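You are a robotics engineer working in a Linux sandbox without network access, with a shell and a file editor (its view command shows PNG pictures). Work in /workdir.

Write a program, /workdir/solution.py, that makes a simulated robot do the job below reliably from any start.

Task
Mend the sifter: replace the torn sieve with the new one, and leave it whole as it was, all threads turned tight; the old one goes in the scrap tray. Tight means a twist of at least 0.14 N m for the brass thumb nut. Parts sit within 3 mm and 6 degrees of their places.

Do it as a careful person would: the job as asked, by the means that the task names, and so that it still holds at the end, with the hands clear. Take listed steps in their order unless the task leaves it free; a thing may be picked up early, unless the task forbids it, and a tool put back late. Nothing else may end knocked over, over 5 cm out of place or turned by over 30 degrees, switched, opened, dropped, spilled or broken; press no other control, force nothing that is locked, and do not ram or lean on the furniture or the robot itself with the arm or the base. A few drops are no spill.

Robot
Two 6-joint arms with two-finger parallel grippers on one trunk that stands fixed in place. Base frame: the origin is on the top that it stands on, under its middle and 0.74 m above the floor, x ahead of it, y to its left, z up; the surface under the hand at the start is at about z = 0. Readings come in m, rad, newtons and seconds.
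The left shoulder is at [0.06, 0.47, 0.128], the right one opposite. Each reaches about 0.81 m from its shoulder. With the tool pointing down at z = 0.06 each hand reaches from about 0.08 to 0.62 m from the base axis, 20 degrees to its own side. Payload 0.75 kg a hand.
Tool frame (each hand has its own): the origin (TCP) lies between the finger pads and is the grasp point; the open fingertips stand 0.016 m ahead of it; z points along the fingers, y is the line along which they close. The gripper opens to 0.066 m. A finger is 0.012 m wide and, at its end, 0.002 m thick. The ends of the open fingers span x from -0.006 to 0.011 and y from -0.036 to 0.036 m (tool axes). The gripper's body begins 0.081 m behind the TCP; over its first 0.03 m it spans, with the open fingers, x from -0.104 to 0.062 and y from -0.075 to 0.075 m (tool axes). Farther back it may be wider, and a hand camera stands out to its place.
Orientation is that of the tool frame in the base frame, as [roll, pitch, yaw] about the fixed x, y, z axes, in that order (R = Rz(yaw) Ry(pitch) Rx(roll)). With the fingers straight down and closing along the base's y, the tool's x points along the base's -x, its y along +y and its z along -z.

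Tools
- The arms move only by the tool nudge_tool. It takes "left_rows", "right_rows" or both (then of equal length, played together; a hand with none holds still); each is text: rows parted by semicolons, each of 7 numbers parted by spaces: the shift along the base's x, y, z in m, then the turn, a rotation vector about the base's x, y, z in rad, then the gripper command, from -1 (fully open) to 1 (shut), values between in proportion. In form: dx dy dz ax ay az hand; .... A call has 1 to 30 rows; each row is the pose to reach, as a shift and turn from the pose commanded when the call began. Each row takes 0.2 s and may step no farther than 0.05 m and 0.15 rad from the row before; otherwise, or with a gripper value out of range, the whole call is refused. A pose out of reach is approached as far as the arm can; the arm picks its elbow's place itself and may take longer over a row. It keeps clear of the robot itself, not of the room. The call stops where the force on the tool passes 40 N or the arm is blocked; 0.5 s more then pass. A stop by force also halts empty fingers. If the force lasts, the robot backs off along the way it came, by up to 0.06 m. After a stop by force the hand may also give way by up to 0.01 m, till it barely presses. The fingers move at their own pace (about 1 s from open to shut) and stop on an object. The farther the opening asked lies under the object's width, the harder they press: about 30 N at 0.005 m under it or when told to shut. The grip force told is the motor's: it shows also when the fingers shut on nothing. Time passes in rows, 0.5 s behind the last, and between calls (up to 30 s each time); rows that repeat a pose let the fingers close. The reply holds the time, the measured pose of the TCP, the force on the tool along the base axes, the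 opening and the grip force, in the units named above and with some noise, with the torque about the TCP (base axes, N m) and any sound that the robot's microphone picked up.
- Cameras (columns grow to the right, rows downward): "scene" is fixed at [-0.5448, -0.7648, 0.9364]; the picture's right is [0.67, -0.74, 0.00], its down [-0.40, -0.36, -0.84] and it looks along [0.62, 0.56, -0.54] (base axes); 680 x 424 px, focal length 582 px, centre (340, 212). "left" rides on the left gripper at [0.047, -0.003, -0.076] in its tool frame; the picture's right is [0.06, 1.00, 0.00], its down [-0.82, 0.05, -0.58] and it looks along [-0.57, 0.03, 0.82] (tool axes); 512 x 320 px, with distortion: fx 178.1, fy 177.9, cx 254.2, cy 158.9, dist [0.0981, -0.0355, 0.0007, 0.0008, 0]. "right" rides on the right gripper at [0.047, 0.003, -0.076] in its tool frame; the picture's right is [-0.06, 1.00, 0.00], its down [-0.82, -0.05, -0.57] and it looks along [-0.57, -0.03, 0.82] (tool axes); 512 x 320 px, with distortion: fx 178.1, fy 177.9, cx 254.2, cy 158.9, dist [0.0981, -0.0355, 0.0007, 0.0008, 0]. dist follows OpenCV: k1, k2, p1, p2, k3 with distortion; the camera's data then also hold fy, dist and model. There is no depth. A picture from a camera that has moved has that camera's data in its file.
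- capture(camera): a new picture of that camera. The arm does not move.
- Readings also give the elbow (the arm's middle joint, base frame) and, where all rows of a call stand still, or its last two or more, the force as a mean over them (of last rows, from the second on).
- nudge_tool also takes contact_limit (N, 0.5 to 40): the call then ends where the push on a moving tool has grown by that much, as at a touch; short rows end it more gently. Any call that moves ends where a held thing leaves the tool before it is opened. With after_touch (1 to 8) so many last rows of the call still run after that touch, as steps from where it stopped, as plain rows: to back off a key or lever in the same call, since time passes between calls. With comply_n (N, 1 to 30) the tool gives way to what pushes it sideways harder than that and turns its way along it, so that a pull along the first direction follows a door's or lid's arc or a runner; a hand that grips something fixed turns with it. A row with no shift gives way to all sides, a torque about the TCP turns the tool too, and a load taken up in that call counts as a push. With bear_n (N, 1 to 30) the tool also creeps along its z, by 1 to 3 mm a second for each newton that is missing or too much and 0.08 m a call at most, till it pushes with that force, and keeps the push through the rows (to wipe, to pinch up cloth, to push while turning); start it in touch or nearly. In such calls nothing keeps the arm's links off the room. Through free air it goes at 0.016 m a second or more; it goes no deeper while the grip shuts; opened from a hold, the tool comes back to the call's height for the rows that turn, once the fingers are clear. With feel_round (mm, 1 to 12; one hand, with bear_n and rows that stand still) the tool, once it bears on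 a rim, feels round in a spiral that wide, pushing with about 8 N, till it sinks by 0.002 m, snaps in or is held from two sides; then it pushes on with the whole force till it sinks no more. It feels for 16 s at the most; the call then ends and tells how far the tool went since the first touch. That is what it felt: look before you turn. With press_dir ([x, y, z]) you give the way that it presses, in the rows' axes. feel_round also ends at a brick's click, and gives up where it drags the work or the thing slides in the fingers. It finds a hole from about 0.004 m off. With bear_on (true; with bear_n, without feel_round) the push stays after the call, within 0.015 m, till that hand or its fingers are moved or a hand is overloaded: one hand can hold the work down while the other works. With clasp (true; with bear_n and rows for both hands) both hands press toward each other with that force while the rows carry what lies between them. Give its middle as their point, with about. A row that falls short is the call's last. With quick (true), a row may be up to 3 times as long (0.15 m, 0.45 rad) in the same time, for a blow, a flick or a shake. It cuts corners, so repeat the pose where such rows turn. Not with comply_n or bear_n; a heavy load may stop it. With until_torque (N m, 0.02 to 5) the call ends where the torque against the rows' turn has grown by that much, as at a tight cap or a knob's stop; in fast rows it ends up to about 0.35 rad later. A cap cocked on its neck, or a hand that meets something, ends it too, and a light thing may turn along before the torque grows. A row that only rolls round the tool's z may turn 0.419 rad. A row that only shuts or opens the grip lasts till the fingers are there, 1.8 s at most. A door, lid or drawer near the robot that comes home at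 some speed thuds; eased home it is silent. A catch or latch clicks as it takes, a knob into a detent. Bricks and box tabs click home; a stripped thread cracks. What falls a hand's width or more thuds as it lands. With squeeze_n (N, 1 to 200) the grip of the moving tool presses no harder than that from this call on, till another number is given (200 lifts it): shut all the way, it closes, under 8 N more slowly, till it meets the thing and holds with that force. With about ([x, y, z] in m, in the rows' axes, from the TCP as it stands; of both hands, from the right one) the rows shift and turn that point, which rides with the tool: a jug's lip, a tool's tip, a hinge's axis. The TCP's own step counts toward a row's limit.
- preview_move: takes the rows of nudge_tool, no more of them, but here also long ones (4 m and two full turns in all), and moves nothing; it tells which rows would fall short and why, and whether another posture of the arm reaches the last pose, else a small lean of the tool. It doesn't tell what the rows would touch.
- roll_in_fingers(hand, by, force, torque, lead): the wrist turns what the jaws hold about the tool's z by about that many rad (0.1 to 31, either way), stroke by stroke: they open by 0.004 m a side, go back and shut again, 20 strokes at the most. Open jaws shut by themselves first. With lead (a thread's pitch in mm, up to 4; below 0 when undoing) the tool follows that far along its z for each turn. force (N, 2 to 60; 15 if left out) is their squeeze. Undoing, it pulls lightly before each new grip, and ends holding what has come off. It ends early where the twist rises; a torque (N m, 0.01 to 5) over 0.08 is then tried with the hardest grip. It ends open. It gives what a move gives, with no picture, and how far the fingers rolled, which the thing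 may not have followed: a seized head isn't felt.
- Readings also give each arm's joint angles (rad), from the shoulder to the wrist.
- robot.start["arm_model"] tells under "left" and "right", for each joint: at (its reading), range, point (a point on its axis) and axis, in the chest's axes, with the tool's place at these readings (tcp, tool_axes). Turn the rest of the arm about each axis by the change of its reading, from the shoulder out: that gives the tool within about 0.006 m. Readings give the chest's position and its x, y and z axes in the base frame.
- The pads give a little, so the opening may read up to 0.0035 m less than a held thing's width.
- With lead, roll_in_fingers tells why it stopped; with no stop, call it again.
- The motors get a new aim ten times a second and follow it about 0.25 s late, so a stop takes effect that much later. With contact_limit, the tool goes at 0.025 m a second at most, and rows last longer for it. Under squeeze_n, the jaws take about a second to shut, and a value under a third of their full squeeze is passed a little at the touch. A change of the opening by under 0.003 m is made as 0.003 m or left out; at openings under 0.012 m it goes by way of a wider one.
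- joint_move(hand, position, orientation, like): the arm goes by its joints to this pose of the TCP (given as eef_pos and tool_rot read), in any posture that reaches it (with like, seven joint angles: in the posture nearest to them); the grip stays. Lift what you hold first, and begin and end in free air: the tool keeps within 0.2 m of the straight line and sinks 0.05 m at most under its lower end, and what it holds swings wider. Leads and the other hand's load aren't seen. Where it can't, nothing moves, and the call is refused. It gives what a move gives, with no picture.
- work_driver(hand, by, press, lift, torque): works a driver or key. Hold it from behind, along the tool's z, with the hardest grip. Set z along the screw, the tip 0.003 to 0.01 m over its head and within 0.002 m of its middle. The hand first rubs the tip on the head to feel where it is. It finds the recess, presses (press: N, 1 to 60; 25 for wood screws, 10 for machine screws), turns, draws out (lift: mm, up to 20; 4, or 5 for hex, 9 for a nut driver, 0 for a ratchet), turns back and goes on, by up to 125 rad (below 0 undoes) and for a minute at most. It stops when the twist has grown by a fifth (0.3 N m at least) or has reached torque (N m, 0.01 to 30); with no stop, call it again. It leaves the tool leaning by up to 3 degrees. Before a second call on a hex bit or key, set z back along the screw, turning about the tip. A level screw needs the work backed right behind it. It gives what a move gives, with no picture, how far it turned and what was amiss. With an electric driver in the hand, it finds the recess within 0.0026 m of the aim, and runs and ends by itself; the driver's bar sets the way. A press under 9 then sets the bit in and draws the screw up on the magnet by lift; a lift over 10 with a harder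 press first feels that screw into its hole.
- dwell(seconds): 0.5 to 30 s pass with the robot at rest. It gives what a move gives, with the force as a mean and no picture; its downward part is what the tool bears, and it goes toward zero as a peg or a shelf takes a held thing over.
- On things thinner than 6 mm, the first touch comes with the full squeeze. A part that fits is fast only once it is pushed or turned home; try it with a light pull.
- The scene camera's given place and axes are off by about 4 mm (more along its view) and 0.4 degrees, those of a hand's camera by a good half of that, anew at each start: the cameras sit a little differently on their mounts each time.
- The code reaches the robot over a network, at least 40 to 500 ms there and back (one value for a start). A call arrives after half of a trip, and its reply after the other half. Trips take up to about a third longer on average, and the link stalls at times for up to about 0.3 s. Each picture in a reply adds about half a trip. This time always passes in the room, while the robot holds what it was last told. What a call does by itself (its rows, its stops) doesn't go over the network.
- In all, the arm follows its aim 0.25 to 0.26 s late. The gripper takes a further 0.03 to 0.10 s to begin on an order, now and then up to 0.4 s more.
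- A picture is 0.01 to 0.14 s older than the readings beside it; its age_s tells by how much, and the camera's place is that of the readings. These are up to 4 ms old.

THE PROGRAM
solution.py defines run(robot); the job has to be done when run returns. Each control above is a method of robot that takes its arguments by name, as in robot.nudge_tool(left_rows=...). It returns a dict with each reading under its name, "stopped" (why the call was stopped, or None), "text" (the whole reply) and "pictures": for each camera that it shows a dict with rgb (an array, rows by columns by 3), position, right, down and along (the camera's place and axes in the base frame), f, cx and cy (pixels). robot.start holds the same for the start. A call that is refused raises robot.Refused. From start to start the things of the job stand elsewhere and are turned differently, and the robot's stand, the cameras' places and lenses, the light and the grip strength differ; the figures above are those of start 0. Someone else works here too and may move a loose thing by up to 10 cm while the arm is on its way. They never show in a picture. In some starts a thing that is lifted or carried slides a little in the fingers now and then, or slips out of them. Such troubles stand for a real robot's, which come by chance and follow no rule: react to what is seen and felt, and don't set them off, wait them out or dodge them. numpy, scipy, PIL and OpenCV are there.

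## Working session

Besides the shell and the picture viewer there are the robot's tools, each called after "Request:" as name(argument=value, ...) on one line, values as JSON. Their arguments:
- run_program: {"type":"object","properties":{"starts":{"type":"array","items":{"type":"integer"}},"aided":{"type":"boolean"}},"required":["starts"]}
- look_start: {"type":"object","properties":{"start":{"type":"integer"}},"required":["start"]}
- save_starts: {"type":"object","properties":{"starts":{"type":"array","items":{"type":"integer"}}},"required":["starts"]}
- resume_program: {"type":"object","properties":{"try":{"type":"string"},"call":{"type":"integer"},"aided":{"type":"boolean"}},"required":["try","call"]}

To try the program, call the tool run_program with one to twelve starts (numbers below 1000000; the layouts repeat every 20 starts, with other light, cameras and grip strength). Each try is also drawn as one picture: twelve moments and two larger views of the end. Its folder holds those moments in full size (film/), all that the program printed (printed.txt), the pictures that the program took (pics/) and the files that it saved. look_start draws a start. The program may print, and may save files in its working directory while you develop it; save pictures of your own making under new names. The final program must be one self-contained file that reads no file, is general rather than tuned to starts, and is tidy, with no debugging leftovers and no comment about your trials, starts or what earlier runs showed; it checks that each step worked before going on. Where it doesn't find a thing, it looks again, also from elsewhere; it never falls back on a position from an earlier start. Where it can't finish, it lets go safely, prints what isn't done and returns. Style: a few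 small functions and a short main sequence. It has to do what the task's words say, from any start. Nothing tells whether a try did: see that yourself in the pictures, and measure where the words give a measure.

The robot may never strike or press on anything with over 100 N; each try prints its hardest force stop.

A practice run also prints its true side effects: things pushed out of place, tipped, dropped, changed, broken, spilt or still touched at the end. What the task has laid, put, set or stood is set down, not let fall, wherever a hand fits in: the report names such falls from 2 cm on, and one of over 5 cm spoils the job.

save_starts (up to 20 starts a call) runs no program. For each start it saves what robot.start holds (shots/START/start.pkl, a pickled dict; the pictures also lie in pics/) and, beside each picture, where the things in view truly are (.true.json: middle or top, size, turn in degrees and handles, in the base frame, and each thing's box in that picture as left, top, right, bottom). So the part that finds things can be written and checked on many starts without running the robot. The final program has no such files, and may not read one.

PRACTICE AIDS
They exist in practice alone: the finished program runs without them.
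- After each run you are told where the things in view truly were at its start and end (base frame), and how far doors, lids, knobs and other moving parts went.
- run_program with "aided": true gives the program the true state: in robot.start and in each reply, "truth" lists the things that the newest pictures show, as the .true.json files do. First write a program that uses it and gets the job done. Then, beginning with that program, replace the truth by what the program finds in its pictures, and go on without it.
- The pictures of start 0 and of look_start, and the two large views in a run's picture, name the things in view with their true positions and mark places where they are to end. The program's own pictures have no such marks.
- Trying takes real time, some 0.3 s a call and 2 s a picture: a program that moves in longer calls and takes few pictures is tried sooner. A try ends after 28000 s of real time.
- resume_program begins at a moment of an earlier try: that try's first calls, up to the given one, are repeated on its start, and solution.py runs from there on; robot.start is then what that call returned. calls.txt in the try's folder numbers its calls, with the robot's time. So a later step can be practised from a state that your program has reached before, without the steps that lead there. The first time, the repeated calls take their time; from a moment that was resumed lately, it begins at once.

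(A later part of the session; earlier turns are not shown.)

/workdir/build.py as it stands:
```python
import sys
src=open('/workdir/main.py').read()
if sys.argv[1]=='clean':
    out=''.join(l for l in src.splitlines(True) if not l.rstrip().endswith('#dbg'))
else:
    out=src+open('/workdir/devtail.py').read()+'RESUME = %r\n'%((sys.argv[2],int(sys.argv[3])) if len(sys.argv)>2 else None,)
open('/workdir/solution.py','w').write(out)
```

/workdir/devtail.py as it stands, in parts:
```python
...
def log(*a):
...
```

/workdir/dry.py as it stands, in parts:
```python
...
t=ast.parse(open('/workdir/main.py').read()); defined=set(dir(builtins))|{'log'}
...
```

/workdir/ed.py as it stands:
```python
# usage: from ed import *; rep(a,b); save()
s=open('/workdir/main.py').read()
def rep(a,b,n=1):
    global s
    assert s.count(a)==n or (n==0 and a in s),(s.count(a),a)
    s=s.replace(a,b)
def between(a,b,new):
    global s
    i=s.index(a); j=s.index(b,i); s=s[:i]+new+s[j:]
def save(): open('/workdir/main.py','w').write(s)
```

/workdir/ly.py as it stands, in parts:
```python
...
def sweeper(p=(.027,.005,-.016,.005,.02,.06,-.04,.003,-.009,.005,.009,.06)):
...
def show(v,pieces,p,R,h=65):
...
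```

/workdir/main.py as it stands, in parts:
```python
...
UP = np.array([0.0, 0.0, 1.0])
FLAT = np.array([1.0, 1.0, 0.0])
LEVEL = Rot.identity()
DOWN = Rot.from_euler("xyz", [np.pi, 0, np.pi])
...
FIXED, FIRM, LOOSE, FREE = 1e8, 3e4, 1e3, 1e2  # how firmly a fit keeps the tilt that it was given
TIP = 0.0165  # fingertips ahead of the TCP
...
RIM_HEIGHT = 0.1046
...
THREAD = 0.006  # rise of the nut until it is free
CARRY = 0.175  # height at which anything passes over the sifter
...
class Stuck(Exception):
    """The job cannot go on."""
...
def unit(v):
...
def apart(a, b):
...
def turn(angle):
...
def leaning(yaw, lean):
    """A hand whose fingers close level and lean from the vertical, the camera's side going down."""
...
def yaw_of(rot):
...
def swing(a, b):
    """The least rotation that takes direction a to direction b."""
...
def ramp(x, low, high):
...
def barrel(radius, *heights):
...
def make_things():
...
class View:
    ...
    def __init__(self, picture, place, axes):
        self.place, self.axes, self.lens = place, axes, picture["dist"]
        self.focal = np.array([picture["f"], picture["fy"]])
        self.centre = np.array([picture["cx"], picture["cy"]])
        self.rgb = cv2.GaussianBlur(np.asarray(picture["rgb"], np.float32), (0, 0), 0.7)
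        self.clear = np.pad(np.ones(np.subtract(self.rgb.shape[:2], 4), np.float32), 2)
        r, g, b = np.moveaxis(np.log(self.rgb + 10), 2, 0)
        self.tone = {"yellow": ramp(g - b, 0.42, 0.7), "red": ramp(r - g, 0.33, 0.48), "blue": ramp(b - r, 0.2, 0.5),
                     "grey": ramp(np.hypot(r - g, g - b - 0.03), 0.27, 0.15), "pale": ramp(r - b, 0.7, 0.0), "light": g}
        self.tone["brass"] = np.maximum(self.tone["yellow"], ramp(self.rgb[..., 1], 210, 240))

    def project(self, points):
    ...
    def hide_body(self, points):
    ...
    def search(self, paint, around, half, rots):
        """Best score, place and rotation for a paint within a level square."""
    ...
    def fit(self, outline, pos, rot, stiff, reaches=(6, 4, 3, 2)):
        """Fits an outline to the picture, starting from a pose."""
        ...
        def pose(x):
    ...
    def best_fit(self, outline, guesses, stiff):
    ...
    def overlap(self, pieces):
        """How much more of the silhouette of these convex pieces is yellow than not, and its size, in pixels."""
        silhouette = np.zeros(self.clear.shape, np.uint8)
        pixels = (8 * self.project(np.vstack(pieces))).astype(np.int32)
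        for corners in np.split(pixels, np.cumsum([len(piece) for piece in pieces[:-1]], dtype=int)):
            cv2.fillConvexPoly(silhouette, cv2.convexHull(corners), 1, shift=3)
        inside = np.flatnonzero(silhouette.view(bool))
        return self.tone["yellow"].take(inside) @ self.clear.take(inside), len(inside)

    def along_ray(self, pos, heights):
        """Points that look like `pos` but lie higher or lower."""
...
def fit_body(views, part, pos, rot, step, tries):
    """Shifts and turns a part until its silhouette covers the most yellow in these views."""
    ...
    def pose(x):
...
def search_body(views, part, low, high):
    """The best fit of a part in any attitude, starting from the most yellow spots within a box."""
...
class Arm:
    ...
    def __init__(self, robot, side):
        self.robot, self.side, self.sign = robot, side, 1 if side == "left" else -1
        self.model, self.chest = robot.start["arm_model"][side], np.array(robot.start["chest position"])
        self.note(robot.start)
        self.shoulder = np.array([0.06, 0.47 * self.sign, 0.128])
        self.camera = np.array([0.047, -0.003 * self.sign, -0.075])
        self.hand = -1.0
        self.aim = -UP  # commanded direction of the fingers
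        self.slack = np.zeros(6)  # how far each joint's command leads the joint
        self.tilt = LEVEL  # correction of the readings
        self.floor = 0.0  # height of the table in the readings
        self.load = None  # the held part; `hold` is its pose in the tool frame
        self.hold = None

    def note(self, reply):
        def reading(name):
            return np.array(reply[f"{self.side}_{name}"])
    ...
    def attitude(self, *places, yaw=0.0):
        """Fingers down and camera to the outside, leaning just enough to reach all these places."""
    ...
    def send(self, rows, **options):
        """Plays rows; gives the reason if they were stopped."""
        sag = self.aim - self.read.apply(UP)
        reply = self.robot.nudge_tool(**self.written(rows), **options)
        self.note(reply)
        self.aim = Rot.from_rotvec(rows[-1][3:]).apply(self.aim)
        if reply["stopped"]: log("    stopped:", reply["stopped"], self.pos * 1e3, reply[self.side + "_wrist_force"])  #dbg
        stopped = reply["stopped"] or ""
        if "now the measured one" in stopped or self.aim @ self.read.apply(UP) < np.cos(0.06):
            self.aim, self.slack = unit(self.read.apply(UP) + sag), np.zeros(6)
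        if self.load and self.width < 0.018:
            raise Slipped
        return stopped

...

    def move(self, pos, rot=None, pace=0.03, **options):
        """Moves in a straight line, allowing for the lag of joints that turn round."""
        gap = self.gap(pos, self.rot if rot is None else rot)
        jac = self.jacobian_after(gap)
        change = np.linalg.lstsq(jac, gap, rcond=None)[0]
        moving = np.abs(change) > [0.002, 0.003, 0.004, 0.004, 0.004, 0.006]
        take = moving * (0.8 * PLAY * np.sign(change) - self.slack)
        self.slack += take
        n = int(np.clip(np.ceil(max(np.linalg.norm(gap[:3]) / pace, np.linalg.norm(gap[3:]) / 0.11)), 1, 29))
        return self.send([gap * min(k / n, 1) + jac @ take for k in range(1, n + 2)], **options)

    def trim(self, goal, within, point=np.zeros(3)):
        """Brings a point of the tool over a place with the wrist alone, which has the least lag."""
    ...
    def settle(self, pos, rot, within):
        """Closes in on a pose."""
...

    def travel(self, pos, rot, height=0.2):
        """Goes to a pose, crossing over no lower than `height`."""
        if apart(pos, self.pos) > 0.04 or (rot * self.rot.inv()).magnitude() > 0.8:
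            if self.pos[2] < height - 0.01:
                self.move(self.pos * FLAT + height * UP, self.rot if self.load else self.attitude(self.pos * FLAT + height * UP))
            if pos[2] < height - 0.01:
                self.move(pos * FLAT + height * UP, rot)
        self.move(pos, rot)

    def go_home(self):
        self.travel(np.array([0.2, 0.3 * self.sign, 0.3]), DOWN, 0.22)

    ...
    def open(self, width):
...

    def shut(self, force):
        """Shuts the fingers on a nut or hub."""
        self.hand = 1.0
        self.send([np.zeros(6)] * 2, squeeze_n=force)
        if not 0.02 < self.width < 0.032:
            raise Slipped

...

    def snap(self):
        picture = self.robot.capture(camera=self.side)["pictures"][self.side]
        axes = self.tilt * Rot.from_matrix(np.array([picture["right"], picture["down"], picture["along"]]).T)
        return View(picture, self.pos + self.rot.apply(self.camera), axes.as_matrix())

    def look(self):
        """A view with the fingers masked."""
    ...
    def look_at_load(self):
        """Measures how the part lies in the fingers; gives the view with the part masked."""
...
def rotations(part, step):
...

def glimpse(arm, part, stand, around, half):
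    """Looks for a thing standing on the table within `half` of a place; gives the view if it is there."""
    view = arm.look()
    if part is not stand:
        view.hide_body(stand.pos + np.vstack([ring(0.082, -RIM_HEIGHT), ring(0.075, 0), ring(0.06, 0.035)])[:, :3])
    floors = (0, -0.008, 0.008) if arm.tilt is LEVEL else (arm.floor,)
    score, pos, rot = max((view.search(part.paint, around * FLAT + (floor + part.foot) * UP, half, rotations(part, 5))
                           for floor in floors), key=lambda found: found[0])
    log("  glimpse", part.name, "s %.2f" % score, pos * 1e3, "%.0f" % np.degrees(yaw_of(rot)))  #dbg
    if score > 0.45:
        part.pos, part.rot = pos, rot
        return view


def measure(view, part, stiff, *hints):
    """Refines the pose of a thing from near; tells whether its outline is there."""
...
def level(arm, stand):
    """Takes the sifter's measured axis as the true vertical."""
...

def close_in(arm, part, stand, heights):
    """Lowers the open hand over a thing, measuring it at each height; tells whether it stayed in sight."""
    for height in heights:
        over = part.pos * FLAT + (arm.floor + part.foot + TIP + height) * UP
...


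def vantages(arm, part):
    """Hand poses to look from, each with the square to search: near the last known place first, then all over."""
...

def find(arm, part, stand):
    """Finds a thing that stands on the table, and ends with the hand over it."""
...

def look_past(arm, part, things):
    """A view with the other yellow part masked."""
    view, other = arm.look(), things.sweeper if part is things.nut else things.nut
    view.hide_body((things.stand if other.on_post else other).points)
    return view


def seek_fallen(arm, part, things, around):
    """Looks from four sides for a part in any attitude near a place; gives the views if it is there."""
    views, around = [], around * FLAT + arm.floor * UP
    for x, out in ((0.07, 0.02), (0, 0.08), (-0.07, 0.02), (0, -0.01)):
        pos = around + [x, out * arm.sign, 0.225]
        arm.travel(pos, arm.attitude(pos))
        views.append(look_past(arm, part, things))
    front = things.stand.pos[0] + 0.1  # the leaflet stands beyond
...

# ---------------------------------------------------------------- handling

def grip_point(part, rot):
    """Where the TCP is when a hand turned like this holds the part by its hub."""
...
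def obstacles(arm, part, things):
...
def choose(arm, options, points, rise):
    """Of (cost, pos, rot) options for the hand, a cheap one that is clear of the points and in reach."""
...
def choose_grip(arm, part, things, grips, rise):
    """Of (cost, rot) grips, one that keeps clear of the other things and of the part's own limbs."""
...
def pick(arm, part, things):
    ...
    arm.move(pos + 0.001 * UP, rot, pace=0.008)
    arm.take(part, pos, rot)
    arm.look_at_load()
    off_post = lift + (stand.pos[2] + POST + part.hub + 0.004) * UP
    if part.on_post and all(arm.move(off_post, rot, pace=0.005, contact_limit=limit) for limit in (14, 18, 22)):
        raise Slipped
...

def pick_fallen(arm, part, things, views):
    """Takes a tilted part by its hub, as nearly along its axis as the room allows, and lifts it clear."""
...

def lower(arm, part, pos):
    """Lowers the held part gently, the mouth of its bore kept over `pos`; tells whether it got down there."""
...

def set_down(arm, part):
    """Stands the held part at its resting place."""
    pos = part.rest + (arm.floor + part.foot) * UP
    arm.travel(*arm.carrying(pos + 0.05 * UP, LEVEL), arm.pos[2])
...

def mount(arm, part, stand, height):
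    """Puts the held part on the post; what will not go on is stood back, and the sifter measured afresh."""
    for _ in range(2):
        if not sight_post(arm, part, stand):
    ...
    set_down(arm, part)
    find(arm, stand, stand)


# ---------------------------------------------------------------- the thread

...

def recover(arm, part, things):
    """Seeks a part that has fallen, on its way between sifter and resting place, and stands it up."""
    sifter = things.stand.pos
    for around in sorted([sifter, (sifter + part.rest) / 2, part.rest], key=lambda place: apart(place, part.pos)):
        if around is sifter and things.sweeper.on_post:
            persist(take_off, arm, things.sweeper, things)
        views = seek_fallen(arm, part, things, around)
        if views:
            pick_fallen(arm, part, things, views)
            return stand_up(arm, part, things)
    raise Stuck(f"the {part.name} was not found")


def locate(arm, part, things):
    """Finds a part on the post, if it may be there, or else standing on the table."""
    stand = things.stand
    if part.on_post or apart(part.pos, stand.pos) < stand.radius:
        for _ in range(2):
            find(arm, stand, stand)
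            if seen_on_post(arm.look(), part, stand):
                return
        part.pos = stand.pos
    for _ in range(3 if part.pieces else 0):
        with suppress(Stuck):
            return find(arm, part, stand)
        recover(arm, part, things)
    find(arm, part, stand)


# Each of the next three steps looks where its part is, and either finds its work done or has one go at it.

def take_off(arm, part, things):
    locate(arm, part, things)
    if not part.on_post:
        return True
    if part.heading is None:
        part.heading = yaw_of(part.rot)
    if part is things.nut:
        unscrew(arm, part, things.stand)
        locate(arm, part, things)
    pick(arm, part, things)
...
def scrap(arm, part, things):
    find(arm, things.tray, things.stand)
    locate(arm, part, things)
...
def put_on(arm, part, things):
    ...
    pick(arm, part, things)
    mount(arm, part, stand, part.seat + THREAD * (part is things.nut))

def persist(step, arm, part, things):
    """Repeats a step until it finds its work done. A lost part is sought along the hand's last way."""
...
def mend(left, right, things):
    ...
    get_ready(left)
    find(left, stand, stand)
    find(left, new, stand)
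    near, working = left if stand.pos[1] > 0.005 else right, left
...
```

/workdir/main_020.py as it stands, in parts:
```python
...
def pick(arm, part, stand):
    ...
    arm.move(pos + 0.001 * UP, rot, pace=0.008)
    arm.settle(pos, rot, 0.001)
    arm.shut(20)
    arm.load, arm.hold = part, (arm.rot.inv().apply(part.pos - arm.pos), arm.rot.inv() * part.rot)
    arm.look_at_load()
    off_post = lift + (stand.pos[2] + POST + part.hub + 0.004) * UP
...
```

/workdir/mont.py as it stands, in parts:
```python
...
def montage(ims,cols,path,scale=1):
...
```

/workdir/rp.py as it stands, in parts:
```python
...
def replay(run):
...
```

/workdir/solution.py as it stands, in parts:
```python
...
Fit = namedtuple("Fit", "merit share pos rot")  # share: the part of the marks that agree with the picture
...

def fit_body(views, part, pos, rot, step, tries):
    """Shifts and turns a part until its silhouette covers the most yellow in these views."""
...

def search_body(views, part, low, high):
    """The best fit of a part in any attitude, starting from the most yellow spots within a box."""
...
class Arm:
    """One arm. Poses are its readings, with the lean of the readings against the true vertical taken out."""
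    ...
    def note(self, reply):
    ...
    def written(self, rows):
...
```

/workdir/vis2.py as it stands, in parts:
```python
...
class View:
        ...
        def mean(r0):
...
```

View /workdir/tmp/a.png

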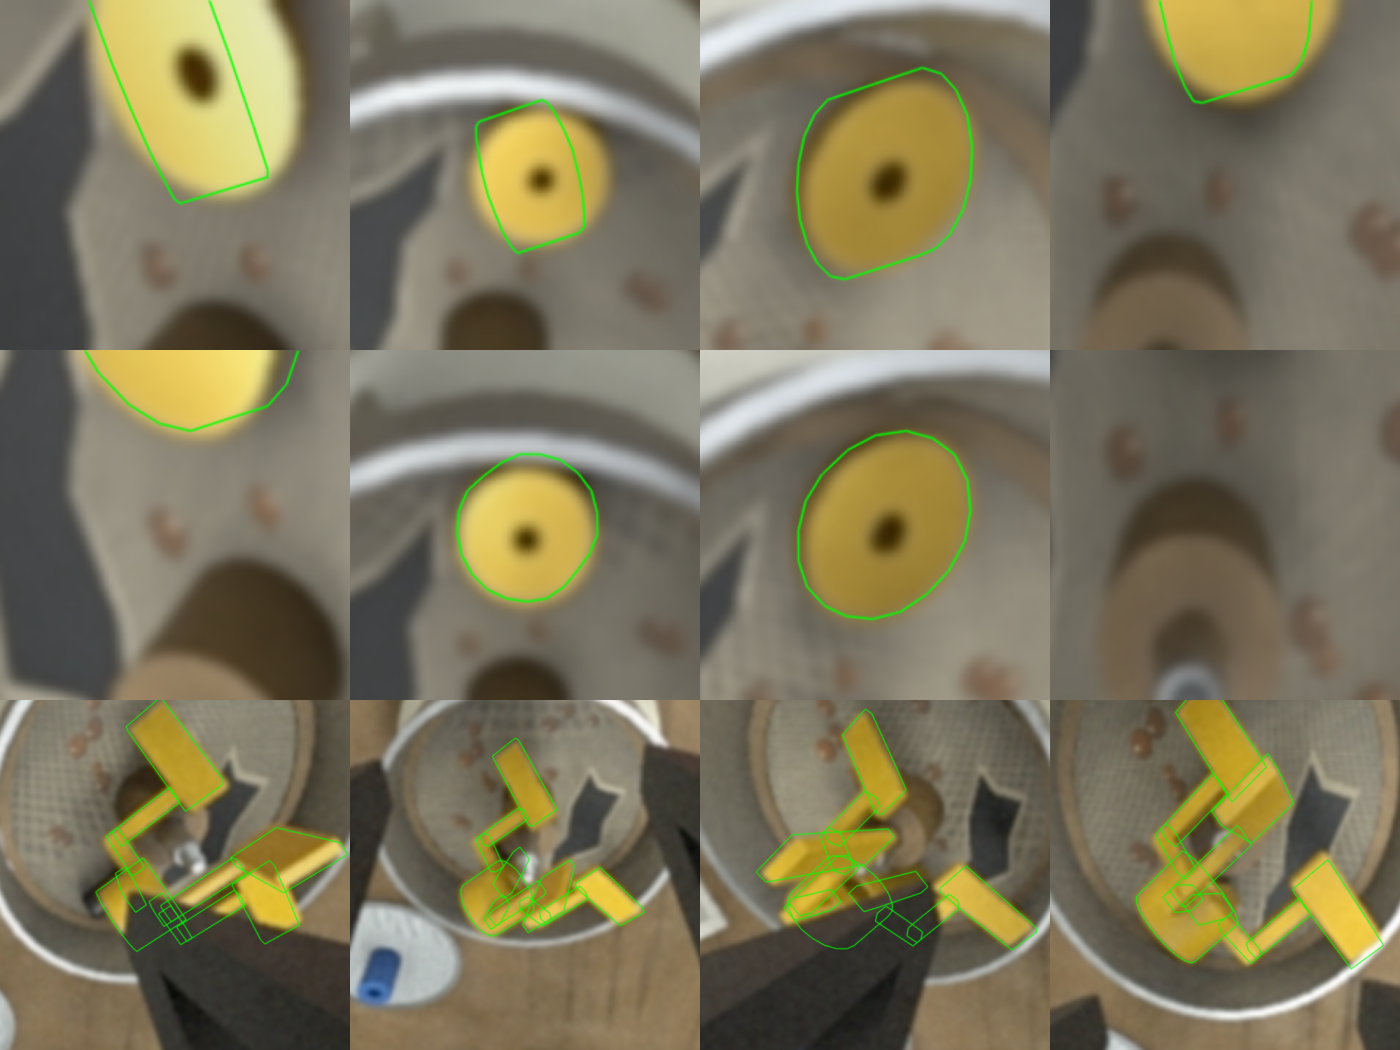

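```bash
cd /workdir && cp main.py main_022.py && python3 - <<'E'
from ed import *
# tone for silhouettes
rep('''        self.tone["brass"] = np.maximum(self.tone["yellow"], ramp(self.rgb[..., 1], 210, 240))
''','''        glare = ramp(self.rgb[..., 1], 210, 240)
        self.tone["brass"] = np.maximum(self.tone["yellow"], glare)
        self.tone["body"] = np.maximum(self.tone["yellow"], np.minimum(glare, ramp(g - b, -0.05, 0.35)))
''')
rep('''return self.tone["yellow"].take(inside) @''','''return self.tone["body"].take(inside) @''')
# grip width
rep('''        self.hold = None

''','''        self.hold = None
        self.clamped = 0.0  # the opening when it was taken

''')
rep('''        if self.load and self.width < 0.018:''','''        if self.load and self.width < self.clamped - 0.007:''')
between('''    def shut(self, force):''','''    def snap(self):''','''    def shut(self, force, least=0.02):
        """Shuts the fingers on a nut or hub."""
        self.hand = 1.0
        self.send([np.zeros(6)] * 2, squeeze_n=force)
        self.clamped = self.width
        if not least < self.width < 0.032:
            raise Slipped

    def take(self, part, least=0.02):
        self.shut(20, least)
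        self.load, self.hold = part, (self.rot.inv().apply(part.pos - self.pos), self.rot.inv() * part.rot)

''')
between('''    def travel(self, pos''','''    def go_home(''','''    def travel(self, pos, rot, height=0.2, **options):
        """Goes to a pose, crossing over no lower than `height`."""
        if apart(pos, self.pos) > 0.04 or (rot * self.rot.inv()).magnitude() > 0.8:
            above = self.pos * FLAT + height * UP
            if self.pos[2] < height - 0.01:
                self.move(above, self.rot if self.load else self.attitude(above))
            if pos[2] < height - 0.01:
                self.move(pos * FLAT + height * UP, rot)
        self.move(pos, rot, **options)

''')
rep('''    def move(self, pos, rot=None, pace=0.03, **options):''','''    def blocked(self, pos, rot, limits):
        """Moves slowly to a pose; tells whether something is in the way. Friction may pass the lower limits."""
        return all(self.move(pos, rot, pace=0.005, contact_limit=limit) for limit in limits)

    def move(self, pos, rot=None, pace=0.03, **options):''')
# finding
between('''def glimpse(''','''    floors = ''','''def look_past(arm, part, things):
    """A view in which nut and sweeper cannot be taken for each other."""
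    view, other = arm.look(), things.sweeper if part is things.nut else things.nut
    if part.pieces:
        view.hide_body((things.stand if other.on_post else other).points)
    return view


def glimpse(arm, part, things, around, half):
    """Looks for a thing standing on the table within `half` of a place; gives the view if it is there."""
    view, stand = look_past(arm, part, things) if part is things.nut else arm.look(), things.stand
    if part is not stand:
        view.hide_body(stand.pos + np.vstack([barrel(0.082, -RIM_HEIGHT), barrel(0.075, 0), barrel(0.06, 0.035)]))
''')
between('''def close_in(''','''def vantages(''','''def close_in(arm, part, things, heights):
    """Lowers the open hand over a thing, measuring it at each height; tells whether it stayed in sight."""
    for height in heights:
        over = part.pos * FLAT + (arm.floor + part.foot + TIP + height) * UP
        arm.travel(over, arm.attitude(over, yaw=yaw_of(part.rot)), contact_limit=20)
        before, stiff = part.pos, FREE if part is things.stand else FIRM
        view = glimpse(arm, part, things, before, 0.04)
        if not view or part.outline is not None and not measure(view, part, stiff, before):
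            return False
        if part is things.stand:
            level(arm, part)
    return True


''')
between('''def find(''','''# ---------------------------------------------------------------- handling''','''def find(arm, part, things):
    """Finds a thing that stands on the table, and ends with the hand over it."""
    known, low = part.pos, arm.pos[2] < part.foot + part.hover[0] + TIP
    if known is not None and low and apart(known, arm.pos) < 0.03 and close_in(arm, part, things, part.hover[-1:]):
        return
    part.pos = known
    for pos, rot, around, half in 2 * list(vantages(arm, part)):
        arm.travel(pos, rot)
        if glimpse(arm, part, things, around, half) and close_in(arm, part, things, part.hover):
            return
    part.pos = known
    raise Stuck(f"the {part.name} was not found")


def look_fallen(arm, part, things):
    """A view for finding a fallen part. If it shows the sifter, its place is made to agree with that."""
    view, stand = arm.look(), things.stand
    _, share, pos, _ = view.fit(stand.outline, stand.pos, LEVEL, FIXED)
    if share > 0.6 and apart(stand.pos, arm.pos) < 0.13:
        view.place = view.place + stand.pos - pos
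    view.hide_body(twin(part, things).points)
    return view


def seek_fallen(arm, part, things, around, half, height):
    """Looks from four sides for a part in any attitude within `half` of a place; gives the views if it is there."""
    views, around = [], around * FLAT + arm.floor * UP
    for x, out in ((1, 0.3), (0, 1.1), (-1, 0.3), (0, -0.3)):
        pos = around + np.array([x, out * arm.sign, 0]) * (0.035 + half / 4) + height * UP
        arm.travel(pos, arm.attitude(pos), height)
        views.append(look_fallen(arm, part, things))
    front = things.stand.pos[0] + 0.1  # the leaflet stands beyond
    high = np.minimum(around + [half, half, 0.16], [front, 1, 1])
    _, share, pos, rot = search_body(views, part, around - half * FLAT, high)
    log("  fallen", part.name, "q %.2f" % share, pos * 1e3, "axis", rot.apply(UP))  #dbg
    if share > 0.4 and pos[0] < front and pos[2] > arm.floor - 0.01:
        if not part.period and rot.apply(UP)[2] < 0:
            pos, rot = pos - rot.apply(part.hub * UP), rot * DOWN
        part.pos, part.rot = pos, rot
        return views


def seen_on_post(view, part, stand):
    """Whether a part sits on the post; if so, notes its pose."""
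    seat = stand.pos + part.seat * UP
    rot = view.search(part.paint, seat, 0, rotations(part, 3))[2]
    guesses = [(seat + rise * UP, rot) for rise in (0, 0.003, 0.006, 0.012, 0.02)]
    _, share, pos, rot = view.best_fit(part.outline, guesses, FIRM)
    colour = view.search(part.paint[:1], pos - 0.6 * part.hub * UP, 0, [rot])[0]
    log("  on post?", part.name, "q %.2f s %.2f" % (share, colour), (pos - seat) * 1e3, "%.1f" % np.degrees(yaw_of(rot)))  #dbg
    part.on_post = share > 0.55 and colour > 0 and apart(pos, seat) < 0.003 and pos[2] > seat[2] - 0.006
    if part.on_post:
        part.pos, part.rot = stand.pos * FLAT + pos[2] * UP, rot
    return part.on_post


''')
between('''def look_past(''','''    if part is not stand:
        view.hide_body(stand''','''def twin(part, things):
    """What has to be masked so that nut and sweeper are not taken for each other."""
    other = things.sweeper if part is things.nut else things.nut
    return things.stand if other.on_post else other


def glimpse(arm, part, things, around, half):
    """Looks for a thing standing on the table within `half` of a place; gives the view if it is there."""
    view, stand = arm.look(), things.stand
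    if part is things.nut:
        view.hide_body(twin(part, things).points)
''')
# handling
rep('''    arm.take(part, pos, rot)
    arm.look_at_load()
    off_post''','''    arm.settle(pos, rot, 0.001)
    arm.take(part)
    arm.look_at_load()
    off_post''')
rep('''    if part.on_post and all(arm.move(off_post, rot, pace=0.005, contact_limit=limit) for limit in (14, 18, 22)):''','''    if part.on_post and arm.blocked(off_post, rot, (14, 18, 22)):''')
between('''def pick_fallen(''','''def lower(''','''def slanting_grips(arm, part):
    """(cost, rot) grips on a tilted part: across its hub, best along its axis, or else on a nut's two faces."""
    yaws = np.arange(0, 2 * np.pi, 0.2)
    grips = [(0.3 * abs(slant) + 2 * max(abs(slant) - 1, 0), part.rot * leaning(yaw, slant))
             for yaw in yaws for slant in np.arange(-2.7, 2.8, 0.15)]
    if not part.period:
        grips += [(2.5, part.rot * Rot.from_euler("xz", [side, yaw])) for yaw in yaws for side in (-1.57, 1.57)]
    for cost, rot in grips:
        lean, roundabout = np.arccos(-rot.apply(UP)[2]), (rot * arm.attitude().inv()).magnitude()
        if lean < 1:
            yield cost + 0.5 * lean + 0.3 * roundabout, rot


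def pick_fallen(arm, part, things, views):
    """Takes a tilted part, measuring it once more from near, and lifts it clear."""
    rise = arm.floor + CARRY - part.points[:, 2].min()
    pos, rot = choose_grip(arm, part, things, slanting_grips(arm, part), rise)
    arm.travel(pos - rot.apply(0.08 * UP), rot, 0.225)
    arm.open(0.042)
    arm.move(pos - rot.apply(0.035 * UP), rot, pace=0.012, contact_limit=20)
    near = look_fallen(arm, part, things)
    _, share, part.pos, part.rot = fit_body([near, *views], part, part.pos, part.rot, 0.003, 300)
    log("  near q %.2f" % share, part.pos * 1e3, "axis", part.rot.apply(UP))  #dbg
    pos = grip_point(part, rot)
    arm.settle(pos - rot.apply(0.03 * UP), rot, 0.0015)
    if share < 0.4 or arm.blocked(pos, rot, (10, 14)) and np.linalg.norm(pos - arm.pos) > 0.006:
        raise Slipped
    arm.trim(pos, 0.0015)
    arm.take(part, 0.009)
    arm.move(pos + rise * UP, rot, pace=0.01)


def stand_up(arm, part, things):
    """Takes a part that is held aslant to its resting place, and leans the hand until it will stand there."""
    arm.move(part.rest * FLAT + arm.pos[2] * UP)
    (origin, held), options = arm.hold, []
    righting = swing((DOWN * held).apply(UP), UP)
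    slant = righting.magnitude()
    for yaw in np.arange(0, 2 * np.pi, 0.25):
        for lean in np.minimum(slant, [1.15, 0.95, 0.75, 0.6]):
            rot = turn(yaw) * Rot.from_rotvec(lean * unit(righting.as_rotvec())) * DOWN
            lowest = (rot * held).apply(part.bulk)[:, 2].min()
            pos = part.rest * FLAT + (arm.floor - lowest) * UP - rot.apply(origin)
            turned = abs(yaw_of(rot * held)) if part.period else (rot * arm.rot.inv()).magnitude()
            options.append((3 * (slant - lean) + 0.2 * turned, pos, rot))
    pos, rot = choose(arm, options, obstacles(arm, part, things), 0.1)
    arm.move(pos + 0.1 * UP, rot)
    arm.move(pos + 0.02 * UP, rot, pace=0.015)
    arm.blocked(pos - 0.003 * UP, rot, (8, 10))
    part.pos, part.rot = pos, LEVEL
    arm.open(0.05)
    arm.move(arm.pos - rot.apply(0.04 * UP) + 0.01 * UP, pace=0.012)
    arm.move(arm.pos + 0.06 * UP)


''')
rep('''def mount(arm, part, stand, height):
    """Puts the held part on the post; what will not go on is stood back, and the sifter measured afresh."""
''','''def mount(arm, part, things):
    """Puts the held part on the post; what will not go on is stood back, and the sifter measured afresh."""
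    stand, height = things.stand, part.seat + THREAD * (part is things.nut)
''')
rep('''    set_down(arm, part)
    find(arm, stand, stand)
''','''    set_down(arm, part)
    find(arm, stand, things)
''')
rep('''    mount(arm, part, stand, part.seat + THREAD * (part is things.nut))''','''    mount(arm, part, things)''')
between('''def recover(''','''# Each of the next three''','''def recover(arm, part, things):
    """Seeks a part that has fallen, on its way between sifter and resting place, and stands it up."""
    sifter = things.stand.pos
    places = [sifter, (sifter + part.rest) / 2, part.rest, sifter + [-0.04, 0.2 * arm.sign, 0]]
    for around in sorted(places, key=lambda place: apart(place, part.pos)):
        if around is sifter and things.sweeper.on_post:
            persist(take_off, arm, things.sweeper, things)
        if seek_fallen(arm, part, things, around, 0.13, 0.225):
            points = np.vstack([part.points, obstacles(arm, part, things)])
            height = max(points[apart(points, part.pos) < 0.13, 2].max() + 0.04, 0.12) - arm.floor
            views = seek_fallen(arm, part, things, part.points.mean(0), 0.02, height)
            if views:
                pick_fallen(arm, part, things, views)
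                return stand_up(arm, part, things)
    raise Stuck(f"the {part.name} was not found")


def locate(arm, part, things):
    """Finds a part on the post, if it may be there, or else standing on the table."""
    stand = things.stand
    if part.on_post or apart(part.pos, stand.pos) < stand.radius:
        for _ in range(2):
            find(arm, stand, things)
            if seen_on_post(arm.look(), part, stand):
                return
        part.pos = stand.pos
    for _ in range(4 if part.pieces else 0):
        with suppress(Stuck):
            return find(arm, part, things)
        recover(arm, part, things)
    find(arm, part, things)


def note_heading(arm, sweeper, stand):
    """Notes which way the crank points, so that it can be put back as it was."""
    view, seat = arm.look(), stand.pos + sweeper.seat * UP
    rot = view.search(sweeper.paint, seat, 0, rotations(sweeper, 1))[2]
    sweeper.heading = yaw_of(view.fit(sweeper.outline, seat, rot, FIRM).rot)
    log("heading %.1f" % np.degrees(sweeper.heading))  #dbg


''')
rep('''    if part.heading is None:
        part.heading = yaw_of(part.rot)
''','''    if things.sweeper.heading is None:
        note_heading(arm, things.sweeper, things.stand)
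''')
rep('''find(arm, things.tray, things.stand)''','''find(arm, things.tray, things)''')
rep('''    find(left, stand, stand)
    find(left, new, stand)''','''    find(left, stand, things)
    find(left, new, things)''')
rep('''            find(arm, stand, stand)
        if nut.rest is None:
            if arm is right:
                find(arm, tray, stand)''','''            find(arm, stand, things)
        if nut.rest is None:
            if arm is right:
                find(arm, tray, things)''')
save()
E
python3 dry.py; grep -n ", stand)" main.py | grep -E "find|glimpse|close_in"
```

```text
undefined set()
unused ['run', '__init__', '__init__']
long [557, 577, 865]
```

```bash
cd /workdir && python3 dry.py && grep -n "def twin\|def look_fallen\|def slanting_grips\|def note_heading\|def blocked" main.py && sed -n '/^def twin/,/^def measure/p' main.py && cat > t24.py <<'E'
import rp,glob,os,numpy as np,main as M,collections
M.log=lambda *a:None
C=collections.Counter()
for d in sorted(glob.glob('runs/02[012]_*')):
    run=os.path.basename(d); V,view=rp.replay(run); last=None
    for i,x in V.items():
        u=[u for u in x['uses'] if u['kind']=='measure' and u['name']=='sifter' and u['stiff']==M.FREE and u['out'][0]]
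        if not u or x['pos'][2]>0.195 or not x['truth']: continue
        tr={t['name']:t for t in x['truth']}
        def on(n): return n in tr and 'sifter stand' in tr and M.apart(np.array(tr[n]['centre']),np.array(tr['sifter stand']['centre']))<.005
        state=''.join(c for c,n in zip('tnsN',('torn sieve','new sieve','yellow sweeper','brass thumb nut')) if on(n))
        if (state,x['side'])==last: continue
        last=state,x['side']; v=view(i); T=M.make_things(); T.stand.pos=u[0]['out'][1]
        for part in (T.torn,T.new,T.sweeper,T.nut): C[part.name,state,bool(M.seen_on_post(v,part,T.stand))]+=1
for k in sorted(C): print(k,C[k])
E
python3 t24.py | tr '\n' ' ' | fold -w 200; echo; python3 t23.py | grep -v reg
```

```text
undefined set()
unused ['run', '__init__', '__init__']
long [557, 577, 865]
450:    def blocked(self, pos, rot, limits):
594:def twin(part, things):
676:def look_fallen(arm, part, things):
771:def slanting_grips(arm, part):
997:def note_heading(arm, sweeper, stand):
def twin(part, things):
    """What has to be masked so that nut and sweeper are not taken for each other."""
    other = things.sweeper if part is things.nut else things.nut
    return things.stand if other.on_post else other


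def glimpse(arm, part, things, around, half):
    """Looks for a thing standing on the table within `half` of a place; gives the view if it is there."""
    view, stand = arm.look(), things.stand
    if part is things.nut:
        view.hide_body(twin(part, things).points)
    if part is not stand:
        view.hide_body(stand.pos + np.vstack([barrel(0.082, -RIM_HEIGHT), barrel(0.075, 0), barrel(0.06, 0.035)]))
    floors = (0, -0.008, 0.008) if arm.tilt is LEVEL else (arm.floor,)
    score, pos, rot = max((view.search(part.paint, around * FLAT + (floor + part.foot) * UP, half, rotations(part, 5))
                           for floor in floors), key=lambda found: found[0])
    log("  glimpse", part.name, "s %.2f" % score, pos * 1e3, "%.0f" % np.degrees(yaw_of(rot)))  #dbg
    if score > 0.45:
        part.pos, part.rot = pos, rot
        return view


def measure(view, part, stiff, *hints):
('new sieve', '', False) 11 ('new sieve', 'n', True) 20 ('new sieve', 'ns', False) 11 ('new sieve', 'nsN', False) 11 ('new sieve', 't', False) 14 ('new sieve', 'ts', False) 13 ('new sieve', 'tsN', Fal
se) 24 ('sweeper', '', False) 11 ('sweeper', 'n', False) 20 ('sweeper', 'ns', True) 11 ('sweeper', 'nsN', True) 11 ('sweeper', 't', False) 14 ('sweeper', 'ts', True) 13 ('sweeper', 'tsN', False) 2 ('s
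weeper', 'tsN', True) 22 ('thumb nut', '', False) 11 ('thumb nut', 'n', False) 20 ('thumb nut', 'ns', False) 11 ('thumb nut', 'nsN', True) 11 ('thumb nut', 't', False) 14 ('thumb nut', 'ts', False) 13
 ('thumb nut', 'tsN', True) 24 ('torn sieve', '', False) 11 ('torn sieve', 'n', True) 20 ('torn sieve', 'ns', True) 11 ('torn sieve', 'nsN', True) 11 ('torn sieve', 't', True) 14 ('torn sieve', 'ts', 
True) 13 ('torn sieve', 'tsN', False) 1 ('torn sieve', 'tsN', True) 23 
022_start22 truth rel stand [  8.  47.] 0.075 0
   0 1533 0.58 [  8.   47.   74.3] tilt 135
   1 1500 0.66 [  6.3  47.4  80.6] tilt 80
022_start22 truth rel stand [  0.  47.] 0.075 0
   0 1245 0.78 [  0.3  46.3  72.3] tilt 16
   1 1227 0.75 [  0.4  47.3  74.9] tilt 165
021_start19 truth rel stand [  6.  12.] 0.126 88
   0 7480 0.63 [   6.9   10.5  133.8] tilt 88
   1 9120 0.79 [   6.8   11.6  129.8] tilt 88
```

```bash
cd /workdir && cat > t25.py <<'E'
import rp,ly,mont,numpy as np,main as M,cv2
M.log=lambda *a:None
ims=[];im2=[]
V,view=rp.replay('022_start22'); T=M.make_things(); part=T.nut; sp=np.array([.3149,.0365,.1038])
vs=[view(i) for i in (185,187,189,191)]
for v in vs:
    T.stand.pos=sp; M.measure(v,T.stand,M.FIXED); v.place=v.place-(T.stand.pos-sp)
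f=M.fit_body(vs,part,sp*M.FLAT+[.008,.047,.081],M.LEVEL,.001,200); print(f.merit,f.share,f.pos-sp*M.FLAT,f.rot.as_rotvec(degrees=True))
for v in vs:
    print(v.overlap([f.pos+f.rot.apply(part.pieces[0])]))
    m=v.project(f.pos).round().astype(int); y=max(m[1],2)
    print(v.rgb[y+6,m[0]-20:m[0]+24:4].astype(int).tolist())
    ims.append(ly.show(v,part.pieces,f.pos,f.rot,30)); v.rgb=np.dstack([127*(v.tone['body']*v.clear+1)]*3); im2.append(ly.show(v,part.pieces,f.pos,f.rot,30))
mont.montage(ims+im2,4,'tmp/a.png',.6)
E
python3 t25.py
```

```text
1457.97119140625 0.5218221873322297 [ 0.   0.   0.1] [ 0.3 -0.5  0.5]
(np.float32(179.85474), 1028)
[[60, 58, 56], [148, 135, 96], [213, 187, 82], [218, 194, 84], [219, 201, 96], [189, 179, 90], [220, 214, 122], [222, 220, 132], [222, 223, 141], [176, 169, 113], [76, 67, 56]]
(np.float32(334.4581), 488)
[[90, 88, 80], [117, 112, 97], [116, 106, 83], [212, 178, 82], [220, 179, 64], [214, 174, 62], [202, 164, 59], [162, 138, 69], [94, 89, 75], [89, 86, 75], [84, 81, 70]]
(np.float32(611.94073), 866)
[[101, 97, 86], [89, 75, 48], [152, 121, 45], [149, 117, 39], [145, 115, 38], [143, 114, 40], [147, 116, 39], [142, 112, 38], [133, 115, 76], [120, 114, 99], [123, 117, 102]]
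(np.float32(331.71762), 411)
[[81, 78, 69], [77, 71, 56], [180, 149, 67], [189, 154, 53], [190, 155, 54], [191, 154, 54], [187, 152, 53], [181, 147, 51], [151, 127, 62], [86, 81, 68], [92, 88, 79]]
```

View /workdir/tmp/a.png

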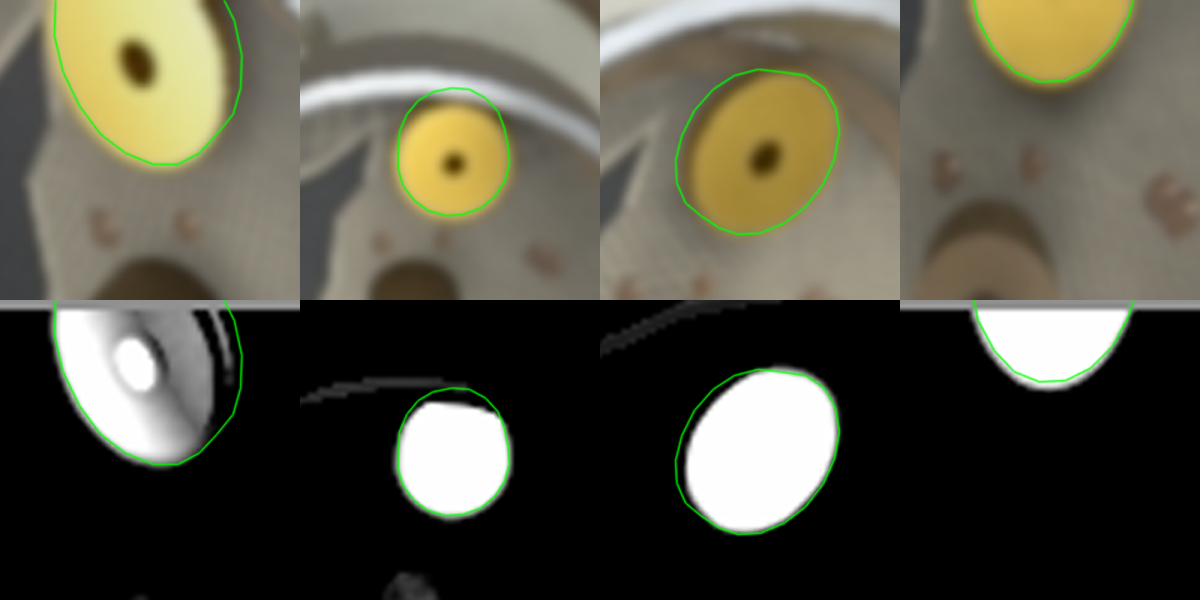

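```bash
cd /workdir && python3 - <<'E'
from ed import *
between('''        glare = ramp(self.rgb''','''    def project(self''','''        glare = ramp(self.rgb[..., 1], 210, 240)
        self.tone["brass"] = np.maximum(self.tone["yellow"], glare)
        self.tone["body"] = np.maximum(ramp(2 * g - r - b, 0.22, 0.42), np.minimum(glare, 0))

''')
save()
E
python3 t23.py | grep -v reg; python3 t19.py; cat > t26.py <<'E'
import rp,numpy as np,main as M
M.log=lambda *a:None
V,view=rp.replay('022_start22'); T=M.make_things(); part=T.nut
for idx,c in (((185,187,189,191),[.323,.0835,.074]),((276,278,280,282,288),[.315,.061,.074])):
    for i in idx:
        v=view(i); top=np.array(c)+.007*M.UP
        f=v.best_fit(part.outline,[(p,M.LEVEL) for p in v.along_ray(top,(0,-.006,.006))],M.LOOSE); print(i,'%.1f %.2f'%f[:2],f.pos*1e3,f.rot.as_rotvec(degrees=True))
E
python3 t26.py
```

```text
022_start22 truth rel stand [  8.  47.] 0.075 0
   0 2291 0.82 [  7.9  46.4  73.8] tilt 20
   1 2262 0.79 [  7.9  46.6  76.2] tilt 162
022_start22 truth rel stand [  0.  47.] 0.075 0
   0 1424 0.86 [  0.4  46.5  74.2] tilt 20
   1 1412 0.84 [  0.3  47.2  76.5] tilt 18
021_start19 truth rel stand [  6.  12.] 0.126 88
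   0 7941 0.66 [   6.8   10.5  134.5] tilt 87
   1 9537 0.82 [   6.5   11.5  130.8] tilt 88
020_start19 6992 0.87 [ 290.3    1.1  133.8] [-70.9  53.3 -27.6] tilt 88 [273.8  -9.9 131.1] [0.271, 0.002, 0.126] 88 10.0s
020_start19 7011 0.87 [ 290.4    1.1  134. ] [-71.2  53.6 -27.5] tilt 88 [273.8 -10.  131.4] [0.271, 0.002, 0.126] 88 9.8s
020_start19 6992 0.87 [ 290.3    1.2  133.8] [-71.1  53.4 -27.5] tilt 88 [273.8  -9.9 131.1] [0.271, 0.002, 0.126] 88 9.9s
017_start14 7911 0.90 [338.2 -49.7 139.6] [-43.6  27.6 -10.6] tilt 52 [328.6 -60.7 125.7] [0.326, -0.055, 0.126] 50 10.0s
017_start14 7902 0.88 [338.1 -50.  140.8] [-44.   27.5 -10.5] tilt 52 [328.5 -61.  127. ] [0.326, -0.055, 0.126] 50 9.3s
017_start14 7910 0.89 [338.2 -49.9 140.4] [-43.5  27.4 -10.6] tilt 51 [328.6 -60.8 126.5] [0.326, -0.055, 0.126] 50 9.7s
185 4.9 0.78 [ 324.3   84.2   84.1] [ 0.2  0.3 -0. ]
187 4.5 0.78 [ 322.9   84.2   81.6] [-0.6 -0.2  0. ]
189 3.7 0.89 [ 322.6   83.    78.6] [-0.2 -1.7 -0. ]
191 5.3 1.00 [ 322.3   83.    85.4] [-0. -0. -0.]
276 4.9 0.95 [ 315.6   60.9   82.1] [ 0.1  0.1 -0. ]
278 4.8 0.82 [ 315.4   61.7   82. ] [-0.6  0.   0. ]
280 3.5 0.85 [ 314.6   60.6   78.6] [ 0.  -1.2  0. ]
282 0.0 0.00 [ 315.   61.   81.] [ 0.  0.  0.]
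288 3.5 0.95 [ 314.6   61.    80. ] [-0.9 -1.7 -0. ]
```

```bash
cd /workdir && python3 - <<'E'
from ed import *
between('''def fit_body(''','''def search_body(''','''def fit_body(views, part, pos, rot, step, tries, turning=True):
    """Shifts and turns a part until its silhouette covers the most yellow in these views."""
    middle = part.bulk.mean(0)

    def pose(x):
        turned = rot * Rot.from_rotvec(turning * x[3:] / part.radius)
        return pos + x[:3] + rot.apply(middle) - turned.apply(middle), turned

    def cover(x):
        shift, turned = pose(x)
        pieces = [shift + piece @ turned.as_matrix().T for piece in part.pieces]
        return np.sum([view.overlap(pieces) for view in views], 0)

    options = {"initial_simplex": step * np.eye(7, 6, -1), "maxfev": tries}
    best = minimize(lambda x: -cover(x)[0], np.zeros(6), method="Nelder-Mead", options=options).x
    yellow, area = cover(best)
    return Fit(yellow, yellow / (area + 1), *pose(best))


''')
rep('''        if not part.period and rot.apply(UP)[2] < 0:
            pos, rot = pos - rot.apply(part.hub * UP), rot * DOWN
        part.pos, part.rot = pos, rot
''','''        if part is things.nut and abs(rot.apply(UP)[2]) > 0.8:  # it lies on either face
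            pos, rot = pos + (UP - rot.apply(UP)) * part.hub / 2, LEVEL
        part.pos, part.rot = pos, rot
''')
rep('''    _, share, part.pos, part.rot = fit_body([near, *views], part, part.pos, part.rot, 0.003, 300)''',
'''    _, share, part.pos, _ = fit_body([near, near, *views], part, part.pos, part.rot, 0.003, 200, turning=False)''')
save()
E
cat > droptail.py <<'E'
# ---- dev only: lets go of parts on purpose, to practise the recovery
import zlib
_send, _take, _init = Arm.send, Arm.take, Arm.__init__
PLAN = None; COUNT = {}
def init(self, robot, side):
    global PLAN
    _init(self, robot, side); self.drop_at = None
    if PLAN is None:
        rng = np.random.default_rng(zlib.crc32(np.asarray(robot.start['pictures']['scene']['rgb']).tobytes()) + SEED)
        kinds = list(KINDS); w = np.array(list(KINDS.values()), float)
        PLAN = {kinds[i]: rng.uniform(.04, .14) if rng.random() < NEAR else rng.uniform(.14, .4) for i in rng.choice(len(kinds), NDROPS, False, w / w.sum())}
        log('PLAN', PLAN)
def take(self, part, *a):
    _take(self, part, *a); self.walked = 0
    step = [f.name for f in traceback.extract_stack() if f.name in ('take_off', 'put_on', 'scrap', 'recover')][-1]
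    self.drop_at = PLAN.pop((step, part.name), None)
def send(self, rows, **o):
    if self.load and self.drop_at:
        path = self.walked + np.cumsum(np.linalg.norm(np.diff(np.vstack([np.zeros(6), rows])[:, :3], axis=0), axis=1)); self.walked = path[-1]
        if path[-1] > self.drop_at:
            k = max(int(np.argmax(path > self.drop_at)), 0); self.drop_at = None; sag = self.aim - self.read.apply(UP)
            rows = (list(rows) + [rows[-1]] * 3)[:min(k + 4, 30)]
            text = ';'.join(' '.join('%.5f' % v for v in [*r, 1 if i < k else -0.1]) for i, r in enumerate(rows))
            self.robot.nudge_tool(**{self.side + '_rows': text}); log('DROP', self.load.name, '%.3f' % path[k])
            self.note(self.robot.nudge_tool(**self.written([np.zeros(6)] * 2)))
            self.aim, self.slack = unit(self.read.apply(UP) + sag), np.zeros(6)
            if self.width < .01: raise Slipped
            return ''
    return _send(self, rows, **o)
Arm.send, Arm.take, Arm.__init__ = send, take, init
E
cat > drops.sh <<'E'
#!/bin/bash
# drops.sh SEED NDROPS NEAR "KINDS dict" [TRY N]: dev build that drops parts on purpose
python3 build.py dev $5 $6
echo "SEED, NDROPS, NEAR, KINDS = $1, $2, $3, $4" >> solution.py
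cat droptail.py >> solution.py
E
chmod +x drops.sh
./drops.sh 0 2 0.75 "{('take_off','thumb nut'):3,('take_off','sweeper'):3,('put_on','sweeper'):3,('put_on','thumb nut'):3,('put_on','new sieve'):.5,('scrap','torn sieve'):.5}"; python3 dry.py; python3 -c "import solution"
```

```text
undefined set()
unused ['run', '__init__', '__init__']
long [557, 577, 865]
```

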